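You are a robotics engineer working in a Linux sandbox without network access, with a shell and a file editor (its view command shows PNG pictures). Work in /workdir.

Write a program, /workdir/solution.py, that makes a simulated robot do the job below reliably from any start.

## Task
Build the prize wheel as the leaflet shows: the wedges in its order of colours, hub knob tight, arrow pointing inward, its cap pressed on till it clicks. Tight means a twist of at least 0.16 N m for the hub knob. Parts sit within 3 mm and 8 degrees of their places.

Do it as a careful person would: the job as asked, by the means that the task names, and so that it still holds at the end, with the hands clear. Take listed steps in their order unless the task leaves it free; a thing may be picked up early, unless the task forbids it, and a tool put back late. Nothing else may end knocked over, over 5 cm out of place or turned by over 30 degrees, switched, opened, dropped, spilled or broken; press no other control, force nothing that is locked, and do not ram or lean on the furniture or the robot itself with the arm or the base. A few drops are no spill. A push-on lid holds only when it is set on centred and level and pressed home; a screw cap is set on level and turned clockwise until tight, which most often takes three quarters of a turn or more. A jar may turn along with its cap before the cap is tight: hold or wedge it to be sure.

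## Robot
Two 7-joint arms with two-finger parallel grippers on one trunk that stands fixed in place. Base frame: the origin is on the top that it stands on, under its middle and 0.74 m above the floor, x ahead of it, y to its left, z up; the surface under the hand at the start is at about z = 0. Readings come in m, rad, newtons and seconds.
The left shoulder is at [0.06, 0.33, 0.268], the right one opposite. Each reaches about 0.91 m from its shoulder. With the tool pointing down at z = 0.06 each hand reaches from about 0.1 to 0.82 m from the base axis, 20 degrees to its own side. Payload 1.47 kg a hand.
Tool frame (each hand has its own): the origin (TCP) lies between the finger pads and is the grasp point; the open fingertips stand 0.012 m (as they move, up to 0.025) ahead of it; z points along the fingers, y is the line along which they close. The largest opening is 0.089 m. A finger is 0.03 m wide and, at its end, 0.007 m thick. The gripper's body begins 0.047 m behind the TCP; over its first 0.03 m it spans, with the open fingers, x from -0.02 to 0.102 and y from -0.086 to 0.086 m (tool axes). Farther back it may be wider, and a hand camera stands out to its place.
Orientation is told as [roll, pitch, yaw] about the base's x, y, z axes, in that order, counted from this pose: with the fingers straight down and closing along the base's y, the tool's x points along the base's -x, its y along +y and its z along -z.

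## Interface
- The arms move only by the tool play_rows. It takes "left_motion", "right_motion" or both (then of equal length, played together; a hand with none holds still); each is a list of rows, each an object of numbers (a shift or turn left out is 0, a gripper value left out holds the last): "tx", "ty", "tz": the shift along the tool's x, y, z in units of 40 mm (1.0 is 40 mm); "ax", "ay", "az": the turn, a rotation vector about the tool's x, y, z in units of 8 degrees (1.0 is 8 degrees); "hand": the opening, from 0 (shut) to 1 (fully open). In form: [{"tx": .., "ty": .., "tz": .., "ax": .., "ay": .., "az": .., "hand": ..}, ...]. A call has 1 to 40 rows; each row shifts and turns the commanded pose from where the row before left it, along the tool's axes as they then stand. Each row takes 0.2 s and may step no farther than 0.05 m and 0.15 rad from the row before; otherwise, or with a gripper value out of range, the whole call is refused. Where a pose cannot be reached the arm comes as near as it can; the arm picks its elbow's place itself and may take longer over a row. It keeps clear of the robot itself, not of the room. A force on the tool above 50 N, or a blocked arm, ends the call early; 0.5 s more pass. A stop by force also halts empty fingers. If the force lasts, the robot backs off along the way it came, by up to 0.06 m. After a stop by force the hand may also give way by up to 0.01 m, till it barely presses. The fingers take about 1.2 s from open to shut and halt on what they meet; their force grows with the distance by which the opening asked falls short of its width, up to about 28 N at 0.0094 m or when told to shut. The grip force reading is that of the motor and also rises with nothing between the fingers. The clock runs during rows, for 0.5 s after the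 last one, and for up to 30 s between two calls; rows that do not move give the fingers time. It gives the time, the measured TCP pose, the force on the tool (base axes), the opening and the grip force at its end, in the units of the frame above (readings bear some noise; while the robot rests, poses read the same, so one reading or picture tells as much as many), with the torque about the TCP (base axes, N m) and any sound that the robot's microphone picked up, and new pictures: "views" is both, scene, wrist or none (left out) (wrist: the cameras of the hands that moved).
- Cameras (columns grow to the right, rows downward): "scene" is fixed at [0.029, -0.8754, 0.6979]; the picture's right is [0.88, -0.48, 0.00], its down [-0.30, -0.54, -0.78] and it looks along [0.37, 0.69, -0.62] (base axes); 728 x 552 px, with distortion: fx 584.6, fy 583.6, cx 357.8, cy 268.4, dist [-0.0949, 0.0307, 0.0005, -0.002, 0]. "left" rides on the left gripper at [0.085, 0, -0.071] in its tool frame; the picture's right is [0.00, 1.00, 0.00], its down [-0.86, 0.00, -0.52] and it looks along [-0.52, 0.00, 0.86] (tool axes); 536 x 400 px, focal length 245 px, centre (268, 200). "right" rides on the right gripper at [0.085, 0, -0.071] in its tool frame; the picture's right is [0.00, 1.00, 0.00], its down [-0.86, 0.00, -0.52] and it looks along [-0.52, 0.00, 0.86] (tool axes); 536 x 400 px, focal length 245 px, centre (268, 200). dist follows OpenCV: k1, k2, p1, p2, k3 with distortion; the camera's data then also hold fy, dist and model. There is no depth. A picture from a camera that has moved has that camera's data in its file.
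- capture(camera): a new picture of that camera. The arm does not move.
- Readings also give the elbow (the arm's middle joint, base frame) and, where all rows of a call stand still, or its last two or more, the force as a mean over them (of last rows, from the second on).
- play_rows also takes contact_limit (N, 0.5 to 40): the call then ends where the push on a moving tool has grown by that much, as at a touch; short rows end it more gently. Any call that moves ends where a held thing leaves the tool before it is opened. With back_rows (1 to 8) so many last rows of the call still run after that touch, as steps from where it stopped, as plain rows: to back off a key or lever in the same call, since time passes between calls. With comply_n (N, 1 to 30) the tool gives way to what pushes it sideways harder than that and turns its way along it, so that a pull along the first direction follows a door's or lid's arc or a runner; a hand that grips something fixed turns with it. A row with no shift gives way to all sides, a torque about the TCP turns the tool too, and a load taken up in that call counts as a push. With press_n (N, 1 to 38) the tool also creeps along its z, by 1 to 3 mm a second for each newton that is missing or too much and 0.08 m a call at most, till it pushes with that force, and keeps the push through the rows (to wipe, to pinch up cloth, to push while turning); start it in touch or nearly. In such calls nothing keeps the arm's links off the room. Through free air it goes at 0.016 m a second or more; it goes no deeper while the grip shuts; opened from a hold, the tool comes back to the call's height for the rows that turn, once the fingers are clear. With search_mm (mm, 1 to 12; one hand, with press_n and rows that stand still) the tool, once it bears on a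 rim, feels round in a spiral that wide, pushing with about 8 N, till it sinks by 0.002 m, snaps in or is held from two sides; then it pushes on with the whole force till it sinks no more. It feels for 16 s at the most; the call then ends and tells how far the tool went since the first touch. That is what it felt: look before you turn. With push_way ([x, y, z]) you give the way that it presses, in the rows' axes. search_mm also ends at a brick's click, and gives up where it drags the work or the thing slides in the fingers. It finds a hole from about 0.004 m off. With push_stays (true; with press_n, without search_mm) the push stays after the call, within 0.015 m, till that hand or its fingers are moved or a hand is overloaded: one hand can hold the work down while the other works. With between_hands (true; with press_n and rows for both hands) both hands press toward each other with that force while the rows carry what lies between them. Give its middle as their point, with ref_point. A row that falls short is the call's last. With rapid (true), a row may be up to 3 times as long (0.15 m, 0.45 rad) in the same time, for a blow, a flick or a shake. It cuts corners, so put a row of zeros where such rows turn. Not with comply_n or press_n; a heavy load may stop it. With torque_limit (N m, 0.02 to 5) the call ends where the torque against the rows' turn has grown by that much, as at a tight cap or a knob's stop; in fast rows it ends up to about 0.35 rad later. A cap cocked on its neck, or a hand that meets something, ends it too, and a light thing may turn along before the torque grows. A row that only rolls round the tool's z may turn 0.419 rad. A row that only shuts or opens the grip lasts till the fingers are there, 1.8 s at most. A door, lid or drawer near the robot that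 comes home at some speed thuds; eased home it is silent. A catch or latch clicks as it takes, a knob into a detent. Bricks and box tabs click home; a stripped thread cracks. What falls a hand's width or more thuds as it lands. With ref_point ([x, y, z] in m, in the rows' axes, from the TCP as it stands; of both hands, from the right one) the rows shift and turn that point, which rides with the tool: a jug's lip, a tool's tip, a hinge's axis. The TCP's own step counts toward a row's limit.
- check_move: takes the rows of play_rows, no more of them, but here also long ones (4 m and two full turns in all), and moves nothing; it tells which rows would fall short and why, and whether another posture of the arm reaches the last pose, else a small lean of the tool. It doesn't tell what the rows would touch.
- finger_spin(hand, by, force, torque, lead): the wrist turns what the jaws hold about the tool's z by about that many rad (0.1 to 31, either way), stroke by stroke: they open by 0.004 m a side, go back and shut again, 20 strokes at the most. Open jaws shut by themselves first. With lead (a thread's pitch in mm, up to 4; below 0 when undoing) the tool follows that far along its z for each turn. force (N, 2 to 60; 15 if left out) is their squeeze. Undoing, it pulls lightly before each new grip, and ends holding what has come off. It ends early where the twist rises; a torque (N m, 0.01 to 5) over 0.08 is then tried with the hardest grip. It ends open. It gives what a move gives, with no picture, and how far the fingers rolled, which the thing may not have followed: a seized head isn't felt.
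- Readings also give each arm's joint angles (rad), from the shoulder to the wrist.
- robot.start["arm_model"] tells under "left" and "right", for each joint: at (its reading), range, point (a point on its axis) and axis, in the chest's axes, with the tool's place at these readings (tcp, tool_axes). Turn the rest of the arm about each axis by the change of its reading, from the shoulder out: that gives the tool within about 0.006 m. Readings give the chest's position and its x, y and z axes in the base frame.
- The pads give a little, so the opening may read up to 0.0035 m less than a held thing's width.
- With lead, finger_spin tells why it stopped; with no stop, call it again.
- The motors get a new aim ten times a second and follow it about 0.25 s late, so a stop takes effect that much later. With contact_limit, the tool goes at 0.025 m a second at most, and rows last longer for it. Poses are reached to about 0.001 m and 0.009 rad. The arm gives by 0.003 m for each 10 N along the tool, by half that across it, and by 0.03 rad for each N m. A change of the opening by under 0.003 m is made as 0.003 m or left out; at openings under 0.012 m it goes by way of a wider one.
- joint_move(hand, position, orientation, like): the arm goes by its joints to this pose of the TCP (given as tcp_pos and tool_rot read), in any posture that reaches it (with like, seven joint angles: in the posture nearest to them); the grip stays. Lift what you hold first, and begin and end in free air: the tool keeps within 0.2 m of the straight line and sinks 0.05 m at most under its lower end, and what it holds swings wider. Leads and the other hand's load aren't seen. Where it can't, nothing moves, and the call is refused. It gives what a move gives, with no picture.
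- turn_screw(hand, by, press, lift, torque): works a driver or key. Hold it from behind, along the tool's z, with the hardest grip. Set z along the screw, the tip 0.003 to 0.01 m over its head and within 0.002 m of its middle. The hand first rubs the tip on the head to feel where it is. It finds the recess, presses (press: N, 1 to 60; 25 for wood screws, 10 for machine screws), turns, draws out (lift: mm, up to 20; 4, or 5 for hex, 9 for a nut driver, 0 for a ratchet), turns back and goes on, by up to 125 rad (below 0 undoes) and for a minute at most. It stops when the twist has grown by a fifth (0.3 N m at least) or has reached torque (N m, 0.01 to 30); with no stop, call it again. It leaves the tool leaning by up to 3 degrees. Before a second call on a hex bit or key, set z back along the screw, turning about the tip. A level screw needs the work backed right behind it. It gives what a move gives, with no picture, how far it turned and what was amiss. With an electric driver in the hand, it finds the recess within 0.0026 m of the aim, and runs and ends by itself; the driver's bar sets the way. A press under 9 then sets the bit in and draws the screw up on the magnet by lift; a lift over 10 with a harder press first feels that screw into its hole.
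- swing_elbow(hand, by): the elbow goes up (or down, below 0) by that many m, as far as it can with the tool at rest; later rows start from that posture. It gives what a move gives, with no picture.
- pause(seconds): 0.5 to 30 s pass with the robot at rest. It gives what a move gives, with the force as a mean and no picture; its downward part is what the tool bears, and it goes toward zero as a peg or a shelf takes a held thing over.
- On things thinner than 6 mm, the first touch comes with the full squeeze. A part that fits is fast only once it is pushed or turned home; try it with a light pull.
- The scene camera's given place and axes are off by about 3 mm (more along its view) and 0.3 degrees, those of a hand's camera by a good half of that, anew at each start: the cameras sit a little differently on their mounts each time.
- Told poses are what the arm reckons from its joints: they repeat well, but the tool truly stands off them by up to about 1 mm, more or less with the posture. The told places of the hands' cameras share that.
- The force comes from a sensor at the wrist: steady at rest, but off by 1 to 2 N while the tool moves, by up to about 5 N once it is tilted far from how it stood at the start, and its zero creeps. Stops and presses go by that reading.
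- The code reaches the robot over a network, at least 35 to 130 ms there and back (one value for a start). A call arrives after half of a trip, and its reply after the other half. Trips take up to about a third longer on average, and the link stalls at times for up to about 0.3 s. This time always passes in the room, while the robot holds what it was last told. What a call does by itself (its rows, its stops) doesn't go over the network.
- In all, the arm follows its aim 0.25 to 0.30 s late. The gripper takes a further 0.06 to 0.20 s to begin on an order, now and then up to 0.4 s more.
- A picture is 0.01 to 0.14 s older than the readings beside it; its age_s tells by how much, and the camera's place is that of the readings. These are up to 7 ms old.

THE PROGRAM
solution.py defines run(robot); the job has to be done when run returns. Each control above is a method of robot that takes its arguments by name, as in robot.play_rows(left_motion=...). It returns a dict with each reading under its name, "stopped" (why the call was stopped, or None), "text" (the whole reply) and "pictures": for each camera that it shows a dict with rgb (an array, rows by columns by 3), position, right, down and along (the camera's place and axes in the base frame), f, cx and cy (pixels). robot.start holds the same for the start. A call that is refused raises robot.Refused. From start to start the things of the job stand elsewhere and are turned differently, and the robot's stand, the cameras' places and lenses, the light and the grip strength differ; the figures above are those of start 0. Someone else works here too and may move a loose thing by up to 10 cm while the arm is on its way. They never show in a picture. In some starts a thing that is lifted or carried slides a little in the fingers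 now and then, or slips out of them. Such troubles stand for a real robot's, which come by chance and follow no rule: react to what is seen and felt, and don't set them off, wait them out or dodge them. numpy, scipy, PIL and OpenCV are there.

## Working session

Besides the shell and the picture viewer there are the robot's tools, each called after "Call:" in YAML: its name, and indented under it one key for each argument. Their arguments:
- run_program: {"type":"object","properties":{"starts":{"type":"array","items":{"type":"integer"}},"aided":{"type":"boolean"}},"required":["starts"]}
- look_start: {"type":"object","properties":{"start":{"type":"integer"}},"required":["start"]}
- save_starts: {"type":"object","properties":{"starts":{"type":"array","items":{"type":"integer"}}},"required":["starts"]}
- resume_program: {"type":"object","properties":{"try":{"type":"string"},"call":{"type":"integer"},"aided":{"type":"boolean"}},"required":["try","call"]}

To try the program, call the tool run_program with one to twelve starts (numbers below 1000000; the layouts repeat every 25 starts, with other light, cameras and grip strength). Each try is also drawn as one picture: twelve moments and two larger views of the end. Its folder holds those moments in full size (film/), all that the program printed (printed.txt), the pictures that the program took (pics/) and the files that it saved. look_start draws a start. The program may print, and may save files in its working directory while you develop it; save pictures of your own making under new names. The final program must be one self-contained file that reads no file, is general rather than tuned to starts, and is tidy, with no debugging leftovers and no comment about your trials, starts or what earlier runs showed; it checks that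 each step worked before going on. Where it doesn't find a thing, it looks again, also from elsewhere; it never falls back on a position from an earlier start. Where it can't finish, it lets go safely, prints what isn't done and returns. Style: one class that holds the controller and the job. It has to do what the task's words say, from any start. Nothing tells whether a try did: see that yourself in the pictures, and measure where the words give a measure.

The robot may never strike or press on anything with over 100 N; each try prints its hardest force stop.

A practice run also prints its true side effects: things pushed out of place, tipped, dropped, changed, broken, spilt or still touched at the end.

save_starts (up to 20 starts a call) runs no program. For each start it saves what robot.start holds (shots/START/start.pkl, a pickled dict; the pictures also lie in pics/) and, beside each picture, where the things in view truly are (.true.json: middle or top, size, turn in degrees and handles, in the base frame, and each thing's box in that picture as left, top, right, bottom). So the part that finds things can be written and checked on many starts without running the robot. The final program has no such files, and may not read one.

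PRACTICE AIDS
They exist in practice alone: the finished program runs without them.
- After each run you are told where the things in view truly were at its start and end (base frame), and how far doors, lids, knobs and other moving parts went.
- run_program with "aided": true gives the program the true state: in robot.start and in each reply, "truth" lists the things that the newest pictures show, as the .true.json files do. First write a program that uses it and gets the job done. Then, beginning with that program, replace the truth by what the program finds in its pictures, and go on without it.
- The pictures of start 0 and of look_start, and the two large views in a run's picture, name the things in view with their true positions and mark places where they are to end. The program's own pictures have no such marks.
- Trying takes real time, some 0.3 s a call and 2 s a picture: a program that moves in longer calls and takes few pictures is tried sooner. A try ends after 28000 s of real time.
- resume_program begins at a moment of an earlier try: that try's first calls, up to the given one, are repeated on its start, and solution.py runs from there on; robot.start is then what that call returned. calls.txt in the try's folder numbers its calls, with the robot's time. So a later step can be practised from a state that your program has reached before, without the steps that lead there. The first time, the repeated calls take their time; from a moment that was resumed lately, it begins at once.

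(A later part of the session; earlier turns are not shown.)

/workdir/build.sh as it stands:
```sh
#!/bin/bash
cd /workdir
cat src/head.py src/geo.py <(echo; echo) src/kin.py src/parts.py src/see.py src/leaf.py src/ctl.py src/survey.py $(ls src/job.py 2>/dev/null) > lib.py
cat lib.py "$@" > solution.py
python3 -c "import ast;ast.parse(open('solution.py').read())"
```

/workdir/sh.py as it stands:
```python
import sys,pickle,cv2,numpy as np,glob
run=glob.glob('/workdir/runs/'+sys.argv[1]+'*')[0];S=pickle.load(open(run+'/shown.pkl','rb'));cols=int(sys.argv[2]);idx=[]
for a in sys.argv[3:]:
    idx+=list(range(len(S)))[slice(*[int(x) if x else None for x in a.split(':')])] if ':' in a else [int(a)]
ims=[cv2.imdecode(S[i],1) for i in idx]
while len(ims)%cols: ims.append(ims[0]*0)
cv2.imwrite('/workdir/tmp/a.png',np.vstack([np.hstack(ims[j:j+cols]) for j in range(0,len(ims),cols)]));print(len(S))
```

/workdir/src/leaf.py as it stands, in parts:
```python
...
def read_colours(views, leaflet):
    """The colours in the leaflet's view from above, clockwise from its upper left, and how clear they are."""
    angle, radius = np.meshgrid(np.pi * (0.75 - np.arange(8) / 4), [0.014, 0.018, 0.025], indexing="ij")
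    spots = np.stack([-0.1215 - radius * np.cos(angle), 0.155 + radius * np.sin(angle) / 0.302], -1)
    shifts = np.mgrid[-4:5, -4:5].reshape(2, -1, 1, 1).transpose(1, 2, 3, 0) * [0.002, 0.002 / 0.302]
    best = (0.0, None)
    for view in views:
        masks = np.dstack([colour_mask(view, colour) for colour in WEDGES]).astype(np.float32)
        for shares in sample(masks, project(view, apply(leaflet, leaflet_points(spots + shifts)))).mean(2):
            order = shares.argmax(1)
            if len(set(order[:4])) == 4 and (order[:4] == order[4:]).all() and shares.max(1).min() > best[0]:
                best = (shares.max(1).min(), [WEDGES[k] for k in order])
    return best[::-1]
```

Call:
run_program:
  starts: [3]
  aided: true

```text
start 3: the program ran to its end; ended at 18 s after 8 calls; force stops 0; side effects: none; picture: runs/007_start3/film.png
truly, at the start (base frame, m): wheel base middle [0.381, 0.086, 0.042], turned -89.0 degrees; thrust bearing middle [0.276, -0.453, 0.006], turned -124.0 degrees; wheel disc middle [0.444, -0.2, 0.015], turned -80.0 degrees; teal wedge middle [0.287, 0.276, 0.013], turned 17.0 degrees; yellow wedge middle [0.272, 0.475, 0.013], turned -88.0 degrees; purple wedge middle [0.621, 0.379, 0.013], turned -6.0 degrees; red wedge middle [0.412, 0.383, 0.013], turned 111.0 degrees; teal wedge middle [0.556, 0.533, 0.013], turned 96.0 degrees; yellow wedge middle [0.173, 0.092, 0.013], turned -115.0 degrees; purple wedge middle [0.149, 0.249, 0.013], turned -90.0 degrees; red wedge middle [0.393, 0.514, 0.013], turned -15.0 degrees; keeper ring middle [0.142, -0.133, 0.006], turned 84.0 degrees; brass spacer middle [0.264, -0.221, 0.005], turned -56.0 degrees; pointer post middle [0.428, 0.263, 0.037],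 turned -74.0 degrees; pointer arrow middle [0.457, -0.404, 0.005], turned -57.0 degrees; hub knob middle [0.61, -0.381, 0.014], turned -161.0 degrees
truly, at the end (base frame, m): wheel base middle [0.381, 0.086, 0.042], turned -89.0 degrees; wheel disc middle [0.444, -0.2, 0.015], turned -80.0 degrees; teal wedge middle [0.287, 0.276, 0.013], turned 17.0 degrees; yellow wedge middle [0.272, 0.475, 0.013], turned -88.0 degrees; purple wedge middle [0.621, 0.379, 0.013], turned -6.0 degrees; red wedge middle [0.412, 0.383, 0.013], turned 111.0 degrees; teal wedge middle [0.556, 0.533, 0.013], turned 96.0 degrees; yellow wedge middle [0.173, 0.092, 0.013], turned -115.0 degrees; purple wedge middle [0.149, 0.249, 0.013], turned -90.0 degrees; red wedge middle [0.393, 0.514, 0.013], turned -15.0 degrees; keeper ring middle [0.142, -0.133, 0.006], turned 84.0 degrees; brass spacer middle [0.264, -0.221, 0.005], turned -56.0 degrees; pointer post middle [0.428, 0.263, 0.037], turned -74.0 degrees; pointer arrow middle [0.457, -0.404, 0.005], turned -57.0 degrees; hub knob middle [0.61, -0.381, 0.014], turned -161.0 degrees; pad retainer middle [0.414, 0.71, 0.007], turned 180.0 degrees
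Traceback (most recent call last):
  File "solution.py", line 1224, in run
    try: w.build()
         ~~~~~~~^^
  File "solution.py", line 1186, in build
    for kind in ["bearing", "disc", *self.colours, "ring", "spacer", "knob", "post", "arrow", "cap"]:
                ^^^^^^^^^^^^^^^^^^^^^^^^^^^^^^^^^^^^^^^^^^^^^^^^^^^^^^^^^^^^^^^^^^^^^^^^^^^^^^^^^^^^
TypeError: Value after * must be an iterable, not NoneType
wall 30 cpu 7 built 1 le "solution.py", line 1186, in build
    for kind in ["bearing", "disc", *self.colours, "ring", "spacer", "knob", "post", "arrow", "cap"]:
                ^^^^^^^^^^^^^^^^^^^^^^^^^^^^^^^^^^^^^^^^^^^^^^^^^^^^^^^^^^^^^^^^^^^^^^^^^^^^^^^^^^^^
TypeError: Value after * must be an iterable, not NoneType
```

```bash
cd /workdir; cat runs/007*/out.txt | cut -c1-330
```

```text
socket votes [[0.2, 0.13, 0.29, 0.0, 0.0, 0.0], [0.22, 0.0, 0.14, 0.0, 0.0, 0.15], [0.15, 0.0, 0.18, 0.0, 0.0, 0.18], [0.75, 0.86, 0.82, 0.0, 0.0, 0.0]]
stock 6 None 0.0 [('base', [0.381, 0.086], 0.96), ('red', [0.403, 0.409], 0.91), ('purple', [0.649, 0.377], 0.84), ('yellow', [0.274, 0.449], 0.86), ('disc', [0.445, -0.2], 0.87), ('knob', [0.611, -0.381], 0.85), ('teal', [0.313, 0.284], 0.88), ('post', [0.428, 0.263], 0.93), ('bearing', [0.276, -0.453], 0.89), ('arrow', [0.468,
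Traceback (most recent call last):
  File "solution.py", line 1224, in run
    try: w.build()
         ~~~~~~~^^
  File "solution.py", line 1186, in build
    for kind in ["bearing", "disc", *self.colours, "ring", "spacer", "knob", "post", "arrow", "cap"]:
                ^^^^^^^^^^^^^^^^^^^^^^^^^^^^^^^^^^^^^^^^^^^^^^^^^^^^^^^^^^^^^^^^^^^^^^^^^^^^^^^^^^^^
TypeError: Value after * must be an iterable, not NoneType
```

```bash
cd /workdir; sed -i 's/masks = np.dstack(\[colour_mask(view, colour) for colour in WEDGES\])/masks = np.dstack([colour_mask({**view, "hidden": 0}, colour) for colour in WEDGES])/' src/leaf.py; ./build.sh dev_job.py; wc -l src/*
```

```text
  205 src/ctl.py
  192 src/geo.py
   36 src/head.py
  260 src/job.py
  133 src/kin.py
   50 src/leaf.py
   92 src/parts.py
  155 src/see.py
   65 src/survey.py
 1188 total
```

Call:
run_program:
  starts: [3]
  aided: true

```text
start 3: the program ran to its end; ended at 923 s after 402 calls; force stops 9, the hardest at 76 N; side effects: none; picture: runs/008_start3/film.png
truly, at the start (base frame, m): wheel base middle [0.381, 0.086, 0.042], turned -89.0 degrees; thrust bearing middle [0.276, -0.453, 0.006], turned -124.0 degrees; wheel disc middle [0.444, -0.2, 0.015], turned -80.0 degrees; teal wedge middle [0.287, 0.276, 0.013], turned 17.0 degrees; yellow wedge middle [0.272, 0.475, 0.013], turned -88.0 degrees; purple wedge middle [0.621, 0.379, 0.013], turned -6.0 degrees; red wedge middle [0.412, 0.383, 0.013], turned 111.0 degrees; teal wedge middle [0.556, 0.533, 0.013], turned 96.0 degrees; yellow wedge middle [0.173, 0.092, 0.013], turned -115.0 degrees; purple wedge middle [0.149, 0.249, 0.013], turned -90.0 degrees; red wedge middle [0.393, 0.514, 0.013], turned -15.0 degrees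; keeper ring middle [0.142, -0.133, 0.006], turned 84.0 degrees; brass spacer middle [0.264, -0.221, 0.005], turned -56.0 degrees; pointer post middle [0.428, 0.263, 0.037], turned -74.0 degrees; pointer arrow middle [0.457, -0.404, 0.005], turned -57.0 degrees; hub knob middle [0.61, -0.381, 0.014], turned -161.0 degrees
truly, at the end (base frame, m): wheel base middle [0.38, 0.085, 0.042], turned -89.0 degrees; thrust bearing middle [0.38, 0.085, 0.057], turned -90.0 degrees; wheel disc middle [0.498, 0.121, 0.036], turned -39.0 degrees; teal wedge middle [0.221, 0.307, 0.013], turned 21.0 degrees; yellow wedge middle [0.546, 0.083, 0.031], turned -39.0 degrees; purple wedge middle [0.35, 0.076, 0.038], turned 132.0 degrees; red wedge middle [0.32, 0.046, 0.033], turned 168.0 degrees; teal wedge middle [0.441, 0.138, 0.055], turned 47.0 degrees; yellow wedge middle [0.363, 0.146, 0.033], turned 111.0 degrees; purple wedge middle [0.509, 0.182, 0.045], turned 18.0 degrees; red wedge middle [0.537, 0.169, 0.033], turned 51.0 degrees; keeper ring middle [0.376, 0.087, 0.067], turned 51.0 degrees; brass spacer middle [0.379, 0.087, 0.079], turned -110.0 degrees; pointer post middle [0.481, -0.012, 0.057], turned -134.0 degrees; pointer arrow middle [0.467, 0.003, 0.076], turned -44.0 degrees; hub knob middle [0.369, 0.097, 0.094], turned 145.0 degrees
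wall 2632 cpu 29 built 17
```

```bash
cd /workdir; cat runs/008*/out.txt | tr -s ' ' | cut -c1-400 | head -120
```

```text
socket votes [[0.2, 0.13, 0.25, 0.0, 0.0, 0.0], [0.22, 0.0, 0.12, 0.0, 0.0, 0.14], [0.16, 0.0, 0.16, 0.0, 0.0, 0.15], [0.76, 0.86, 0.85, 0.0, 0.0, 0.0]]
stock 6 ['red', 'purple', 'yellow', 'teal', 'red', 'purple', 'yellow', 'teal'] 1.0 [('base', [0.381, 0.086], 0.96), ('red', [0.403, 0.409], 0.91), ('purple', [0.649, 0.377], 0.84), ('yellow', [0.274, 0.449], 0.86), ('disc', [0.445, -0.2], 0.87), ('knob', [0.611, -0.381], 0.85), ('teal', [0.313, 0.285], 0.94), ('post', [0.428, 0.263], 0.9), ('bearing', [0.276, -0.453], 0.87), ('arrow', [0.467, -0.4
t=17.3 bearing right 5.2 [-0.58 -0.05 0.16 2.75 -0.19 0.77 -0.26] [0.88 0.68 0.02 1.57 0.02 1.23 0.09] lean -0.35
 seen [(np.float64(0.74), array([0.5, 0.5, 0. ]))]
 at grasp 0.73 [ 276.2 -452.7 -0.1 -0. 0. 0. ] [ 0.6 -0. -0.5 -0.5 0. -1.5]
 settle 0 [0.77 0.03 0.28]
 width 0.0376 28.0 [0.1, 0.4, 0.3]
 in hand 0.72 [-0.1 0.3 -0. -0. 0.1 -0. ] 0.82 [-2.5 0.1 -1.2 -1.5 15.7 -0. ]
 work base 0.9 [ 0.5 -1.7 -0.1 -3.2 1.6 3.6]
 in hand 0.78 [-0.4 0.1 -0.1 -0. -0.2 0. ] 0.78 [-2.3 -0.3 -1.1 1.3 9.6 -0. ]
 work base 0.94 [ 0.1 -0.2 -0.2 -1. 0.1 -0.4]
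 settle 3 [0.25 0.15 0.16]
 lower 51.6 [ 0.5 0.2 51.6 -2.3 -0.9 -2.4] [1.4, 1.3, -2.7] [0.01, -0.03, 0.02] stopped in row 7 (right hand): the force on the tool changed []
 search 48.6 [ 0.9 -0.3 48.6 -18.3 -13.8 1.4] [1.9, 0.8, 3.5] ["right joints allow a turn about the tool's z of: [3.142, -3.665]", 'the right tool went since the first touch: [0.0, -0.0002, -0.0025]']
 lower 48.6 [ 0.8 -0.3 48.6 -19.3 -11.8 1.7] [1.9, 1.8, -0.2] [0.04, -0.01, 0.01] stopped in row 3 (right hand): the force on the tool changed []
 search 47.6 [ 1.4 0.1 47.6 -19.4 -14.7 -22.3] [1.7, 3.6, 7.8] ["right joints allow a turn about the tool's z of: [3.142, -3.665]", 'the right tool went since the first touch: [0.0, 0.0005, -0.0012]']
 lower 47.6 [ 1.4 0.1 47.6 -19.4 -14.7 -22.3] [0.4, -0.1, 0.4] [0.0, 0.03, -0.03] stopped in row 2 (right hand): the force on the tool changed []
STOPPED 30 play_rows stopped in row 3 (right hand): it sank and bears again, or is held from two sides; the commanded pose is now the measured one
 search 47.3 [ 1.1 -0.3 47.3 -1.6 -33.9 -20.6] [0.8, 0.3, 0.7] ["right joints allow a turn about the tool's z of: [3.142, -3.665]", 'the right tool went since the first touch: [0.0001, -0.0011, -0.0003]', 'stopped in row 3 (right hand): it sank and bears again, or is held from two sides; the commanded pose is now the measured one']
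 work base 0.88 [-0.2 -0. -0.2 -0. -0.9 -0.8]
 result 0.2 [ 1.5 -1.8 -1.2 6.2 -1.4 -0.1]
t=91.7 disc right 1.18 [ 0.23 0.16 0.1 2.48 -0.03 0.5 0.17] [ 0.96 0.4 -0.04 2.01 0.03 0.73 0.09] lean 0.0
 seen [(np.float64(0.83), array([-1.5, 0.1, -0.8]))]
 at grasp 0.77 [ 443.3 -199.6 -0.6 0. 0. 175.5] [-0.3 -0.1 -0.2 -0. 2. -1.1]
 settle 0 [-0.34 0.02 0.22]
 width 0.034 28.3 [-0.2, -0.4, 0.3]
 in hand 0.75 [-0. 0.2 0.2 1.4 1.3 -0.2] 0.77 [ 0. 0.2 0.2 2.2 2.9 -0.4]
 in hand 0.76 [-0. -0. -0. -0.1 0.1 0.1] 0.81 [ 0. 0. 0. 0.1 0. -0.1]
 settle 2 [ 0.12 -0.19 0.37]
 lower 48.1 [ 0.3 0.3 48.1 3.7 0.5 4. ] [-0.3, 0.1, -1.9] [0.0, -0.05, 0.01] stopped in row 5 (right hand): the force on the tool changed []
 search 46.3 [ 1.2 -2.9 46.3 8.7 -4.6 -16.9] [-0.8, 7.3, 1.6] ["right joints allow a turn about the tool's z of: [3.491, -3.316]", 'the right tool went since the first touch: [0.0024, -0.0024, -0.0016]']
 lower 46.3 [ 0.7 -2.7 46.3 8.7 -4.6 -16.9] [-0.3, 0.5, -1.3] [0.05, 0.0, 0.0] stopped in row 2 (right hand): the force on the tool changed []
 search 44.8 [ 3.8 -1.6 44.8 10.7 -4.7 -18.9] [-3.8, 1.1, 4.5] ["right joints allow a turn about the tool's z of: [3.491, -3.84]", 'the right tool went since the first touch: [0.0006, 0.0026, -0.0014]']
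 lower 44.8 [ 3.2 -1.7 44.8 10.8 -2.7 -18.9] [-0.2, 0.0, -1.0] [-0.03, -0.05, 0.01] stopped in row 2 (right hand): the force on the tool changed []
 search 43.9 [ 3.9 1.2 43.9 10.9 4.1 -43. ] [-5.7, -7.8, 7.0] ["right joints allow a turn about the tool's z of: [3.491, -3.84]", 'the right tool went since the first touch: [-0.0015, 0.0019, -0.001]']
 work base 0.59 [ 0. 0.3 -0.2 -0.1 0.1 -1.1]
 result 0.2 [ 0.3 1.1 4.9 -10. -71.4 3.2]
t=169.3 red left 1.88 [-0.54 0.16 0.08 2.51 -0.03 0.48 -1.48] [ 0.62 0.12 -0.17 2.42 0.04 0.61 0.44] lean 0.0
 seen [(np.float64(0.89), array([-0.3, -0.1, -0. ]))]
 at grasp 0.86 [ 418.7 507.3 -0. -0. 0. -257.3] [-0. -0.6 -0.1 -2. -0. 0.9]
 settle 0 [0.5 0.32 0.08]
 width 0.012 27.8 [0.2, 0.5, -0.3]
 in hand 0.81 [ 0.6 0.4 0. 0.1 0.1 -0.6] 0.88 [-1. 1. -2.4 19.9 49.8 -1.3]
 work base 0.43 [ 1.3 0.6 0.7 -0.1 -0.2 -2. ]
 work disc 0.16 [-0.3 0.2 0.1 0.1 0.1 32.8]
 in hand 0.58 [ 0.7 -1.1 -0. 0. 0. -24.9] 0.64 [ -0.8 -0.4 0.6 12.5 2.5 -26.8]
 work base 0.35 [-0.7 1.6 -1.1 0. -0.5 0.2]
 work disc 0.13 [ -0. -0.3 -0.1 0.1 0.1 210.4]
 settle 3 [1.44 0.74 2.94]
 lower 10.9 [ 1.2 -1.2 11. -8.2 -4.1 0.4] [0.1, 0.1, -0.1] [-0.02, -0.01, 0.0] stopped in row 2 (left hand): the force on the tool changed []
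 work base 0.28 [ 0.7 -1.7 0.8 0.8 -0.7 0.1]
 work disc 0.19 [ 0.3 0. -0.1 0.1 0.1 56.4]
 result 0.15 [ 0.8 2.8 0.7 -8.8 6.6 -19. ]
t=198.1 purple right 3.24 [1.25 0.49 0.1 2.04 0.55 0.49 1.66] [ 0.93 0.94 -0.11 1.06 0.01 1.49 -0.26] lean -0.35
 seen [(np.float64(0.33), array([ 7.7, 15.5, -0. ])), (np.float64(0.82), array([ 0.9, -0.5, -0.1]))]
 at grasp 0.78 [ 148.1 222.2 0.1 0. -0. -1575.9] [-0.3 -0.8 -0.4 5.8 -2. 4.8]
 settle 1 [-0.22 -0.09 -0.51]
 width 0.012 28.1 [0.0, 0.2, 0.1]
 in hand 0.59 [ -0.2 -0.4 0. -0.2 -0. -27.1] 0.77 [ -0.7 -0.9 0.2 -43.2 23.8 -31.7]
 work base 0.19 [-0.8 1.5 1.8 0.1 0.1 -2.4]
 work disc 0.17 [ -0.3 0.3 0.2 -0.1 -0.3 299.2]
 in hand 0.4 [ 1.7 -1. -0. -0. 0. -2.7] 0.71 [ -2.1 -4.5 -2. -110.7 -29.2 -3.6]
 work base 0.18 [-0.6 1.5 0.2 -0.3 -0.1 15.4]
 work disc 0.12 [ 0.1 -0.2 -0.1 0.1 0.1 -157.3]
STOPPED 96 play_rows stopped in row 2 (right hand): the force on the tool passed its limit at 53 N (the readings are from after the stop); the commanded pose is now the measured one
STOPPED 98 play_rows stopped in row 1 (right hand): the force on the tool passed its limit at 51 N (the readings are from after the stop); the commanded pose is now the measured one
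STOPPED 100 play_rows stopped in row 1 (right hand): the force on the tool passed its limit at 50 N (the readings are from after the stop); the commanded pose is now the measured one
 settle 3 [ 2.93 8.22 20.31]
 lower 28.6 [ 8.1 6.5 28.6 7.7 -29.4 6.3] [0.1, 0.4, 1.2] [-0.03, -0.01, 0.01] stopped in row 3 (right hand): the force on the tool changed []
 work base 0.22 [-0.8 -0.3 0.3 0.4 -0.1 -4.1]
 work disc 0.17 [ 0.1 -0. 0. 0.1 0.1 66.1]
 result 0.16 [ -0.1 -1.6 1.6 -3.4 -15.8 -26.4]
t=234.3 yellow left 3.76 [ 0.02 -0.08 -0.52 2.73 -0.08 0.83 0. ] [0.22 0.21 0.3 2.35 0.54 0.43 1.75] lean -0.35
 seen [(np.float64(0.87), array([-0.8, -1.6, -0.1]))]
 at grasp 0.79 [ 273.2 447.4 0.9 0. 0. -1542.5] [-0.5 -0.4 1.1 0.2 -1. 0.4]
 settle 1 [ 0.25 0.04 -0.06]
 width 0.012 27.6 [0.0, -0.5, -1.5]
 in hand 0.89 [ 0.1 -0.4 -0.2 -0.1 -0.5 7.1] 0.9 [ 0. -0.4 -0.1 -0.5 -11. 18.3]
 work base 0.11 [-1.1 -0.1 0.1 0.2 0.1 2.3]
 work disc 0.14 [ 0. 0.1 -0.1 0. 0.2 -379.7]
 in hand 0.43 [-0.5 2. -0. -0.2 0.4 99.5] 0.51 [ 0.2 -0.4 -1.5 -83.9 31.6 63.4]
 work base 0.11 [ 0.9 -0.1 -1.6 -0.2 0.2 -2. ]
 work disc 0.1 [ 0.2 -0.2 -0.1 0.1 -0.1 -147.9]
STOPPED 120 play_rows stopped in row 3 (left hand): the force on the tool passed its limit at 56 N (the readings are from after the stop); the commanded pose is now the measured one
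STOPPED 122 play_rows stopped in row 1 (left hand): the force on the tool passed its limit at 62 N (the readings are from after the stop); the commanded pose is now the measured one
STOPPED 124 play_rows stopped in row 1 (left hand): the force on the tool passed its limit at 60 N (the readings are from after the stop); the commanded pose is now the measured one
 settle 3 [20.37 5.36 20.88]
 lower 29.3 [ 14.5 21.8 29.4 29.7 -35.8 17.3] [1.1, 0.3, 2.5] [0.16, 0.21, -0.06] stopped in row 4 (left hand): the force on the tool changed []
 work base 0.15 [ 0.8 -1.1 0.2 0.3 0.1 -7. ]
 work disc 0.11 [ -0.2 0. 0.1 -0.1 0.1 -247. ]
 result 0.18 [ -0.9 1.8 -1.2 -18.4 10.2 12.8]
t=265.9 teal right 1.87 [ 1.08 0.9 0.15 1.27 -0.14 0.98 0.17] [ 0.97 0.19 -0.14 2.32 0.05 0.64 1.83] lean 0.0
 seen [(np.float64(0.89), array([-1.6, -0.5, -0.1]))]
 at grasp 0.59 [311.5 284.1 0.1 0. 0. 300.5] [ 0.5 -0.3 0.3 -2. -4. -1.7]
 settle 0 [-0.07 0.55 -0.31]
 width 0.0 22.3 [0.1, 0.2, 0.2]
 in hand 0.17 [-0.8 1.8 -0. 0. 0. 18.7] 0.17 [ 1.1 3.4 -1.3 2.2 -10. 30.4]
 work base 0.3 [-1.2 -0.5 -0.9 -0. -0.1 -9.7]
 work disc 0.2 [ -0.3 0.1 -0.1 -0.1 0.1 193.4]
 in hand 0.09 [ 0. 0. -0. -0. -0. -3.7] 0.11 [ 0. -0. -0. 0. -0.1 -5.1]
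 work base 0.26 [-0.3 0.4 -0.2 -1.1 -0.4 -4.8]
 work disc 0.15 [ 0.1 -0.4 -0. 0.1 0.1 385.2]
 settle 3 [ 0.9 -0.27 -0.5 ]
 lower -3.6 [ 0.2 0.6 -3.6 -1.8 4.7 -2.9] [0.0, -0.1, 0.8] [-0.01, -0.03, 0.0] []
 work base 0.28 [ 1.1 -1.2 -0. -0.1 -0.4 10. ]
 work disc 0.15 [ 0.1 0.2 0.1 -0.1 -0.1 -255. ]
 result 0.15 [ -0.3 1.5 -0.3 -1.3 -12.6 18.5]
t=299.0 red left 2.46 [-0.08 0.03 -0.15 2.68 0.01 0.44 0.52] [ 1.04 0.07 -0.17 2.47 0.03 0.6 -2.62] lean 0.0
 seen [(np.float64(0.73), array([-1.2, -2. , -0.2]))]
 at grasp 0.77 [ 401.7 406.8 -0.1 -0. 0. 1933.7] [ 0.3 -0.1 -0.2 -2. -3. -3. ]
 settle 0 [0.21 0.28 0.18]
 width 0.012 28.4 [0.0, 0.7, -0.4]
 in hand 0.71 [-0. -0.1 0.1 -0.1 0.4 5.7] 0.53 [ -0.3 -0.6 -0.5 58.7 -0.4 -12.3]
 work base 0.28 [ 1.2 0.7 0.3 0.7 0.8 -0.6]
 work disc 0.19 [ -0.2 -0.1 -0. -0. 0. -312.1]
 in hand 0.57 [ 0. -0.1 0. -0.1 0.1 -2.9] 0.71 [ 0.1 1.4 1.1 170.3 -14.5 27.7]
 work base 0.19 [ 0.6 -0.4 -0.1 0.7 0.7 1.3]
 work disc 0.1 [ 0.1 0. 0.2 -0. -0. -282.4]
 settle 3 [-0.48 -0.01 0.86]
 lower -4.5 [ 0.3 -0.5 -4.5 -0. 0.3 -4.5] [-0.7, 1.0, -1.4] [-0.1, -0.09, 0.0] []
```

```bash
cd /workdir; python3 sh.py 008 6 0:18; grep -n . runs/008*/calls.txt | sed -n 18,34p | cut -c1-200; tail -32 runs/008*/out.txt | tr -s ' ' | cut -c1-420
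```

```text
136
18:18 34.8 s play_rows
19:19 35.6 s play_rows
20:20 36.5 s play_rows
21:21 37.3 s play_rows
22:22 38.1 s play_rows
23:23 38.9 s play_rows
24:24 39.7 s play_rows
25:25 41.8 s play_rows
26:26 59.0 s play_rows
27:27 60.0 s play_rows
28:28 77.2 s play_rows
29:29 78.3 s play_rows
30:30 86.5 s play_rows
31:31 87.7 s play_rows
32:32 89.5 s play_rows
33:33 90.9 s play_rows
34:34 91.7 s play_rows
 settle 3 [ 0.28 -0.04 -0.85]
 width 0.0199 28.3 [0.3, 0.0, 0.8]
 in hand 0.82 [ 0.5 -0.8 0. -0. -0.1 -3.2] 0.84 [ 1.1 -0.9 -0.5 -3.4 -9.4 -2.4]
 work base 0.38 [ 0. 0.2 0.7 0.9 -0.5 -1.7]
 work disc 0.22 [ -0.1 0. -0. 0. -0.1 -360. ]
 in hand 0.82 [ 0. -0. 0. -0. -0.2 2.4] 0.82 [ 0.7 -0. -0.7 1.6 -16.4 3.2]
 work base 0.4 [ 0.5 -0.4 0.3 0.7 0. 5.4]
 work disc 0.17 [ 0.3 0.1 -0.1 -0. 0.2 -58.1]
 settle 3 [ 0.12 -0.45 -0.09]
 lower 1.2 [-0.9 0. 1.2 2.7 7.2 -3.9] [0.2, 0.2, 0.6] [-0.03, 0.03, 0.0] stopped in row 9 (right hand): the force on the tool changed []
 work base 0.3 [-0.2 0.2 0.4 -0.4 -0.6 -1.4]
 work disc 0.22 [ -0.2 -0.4 0.3 0.2 -0. 400.2]
 result 0.83 [-1.2 -0.1 0.8 -6.1 85.4 3.7]
t=889.6 cap left 1.68 [ 1.16 1.26 0.03 0.63 0.17 1.2 -1.4 ] [ 0.46 0.4 0.17 1.87 0.17 0.91 -1.83] lean 0.2
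t=889.6 cap left 1.68 [1.16 1.26 0.03 0.63 0.17 1.2 1.75] [0.46 0.4 0.17 1.87 0.17 0.91 1.31] lean -0.2
t=889.6 cap left 1.91 [ 0.93 1.13 0.58 1.04 -0.71 0.95 0.61] [ 0.55 0.28 0.12 2.11 -0.02 0.56 -0.09] lean 0.2
 seen [(np.float64(0.73), array([-1.2, -1.1, -0.1])), (np.float64(0.81), array([-1.2, -1.1, -0.1]))]
 at grasp 0.82 [ 307.3 -359.6 -0.8 -0. -0. 707.1] [ 0.5 -0.2 -0.9 -0.8 -1. 3.8]
 settle 0 [ 0.37 -0.11 0.94]
 width 0.0199 28.0 [0.5, 0.6, 0.0]
 in hand 1.0 [-0. 0.3 -0.1 0. -0. 3.4] 1.0 [-0. 1.1 -1.3 1.2 -3.5 5. ]
 work base 0.45 [ 2. 0.4 0.3 0.1 -0. 0. ]
 work disc 0.1 [ 0.1 -0. -0. -0. 0. 7.1]
 in hand 1.0 [-0. 0. -0.1 0. -0. 0.5] 1.0 [ 0. 0.7 -1.1 -1.1 -3. 2.9]
 work base 0.45 [-0.4 0.3 0.4 0.2 -0.4 -4.3]
 work disc 0.2 [-0.1 -0. 0. -0. -0. 92.8]
 settle 0 [ 0.19 -0.14 -0.89]
 lower 1.3 [ 0.1 -0.5 1.3 -0.8 -4. -1.7] [0.5, 0.5, 0.7] [-0.09, 0.05, 0.01] stopped in row 6 (left hand): the force on the tool changed []
 press -1.4 [-4.5, 4.9, 22.6] ["left joints allow a turn about the tool's z of: [3.665, -3.84]", 'heard: snap', 'stops so far: 9, the hardest at 76 N']
 work base 0.32 [-1. -0.1 0.3 -0. -0.3 -0.8]
 work disc 0.12 [ -0.1 -0. -0. -0. 0. 371.1]
 result 0.58 [ 0.4 -1.2 -1.1 3.3 1.8 -9.6]
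```

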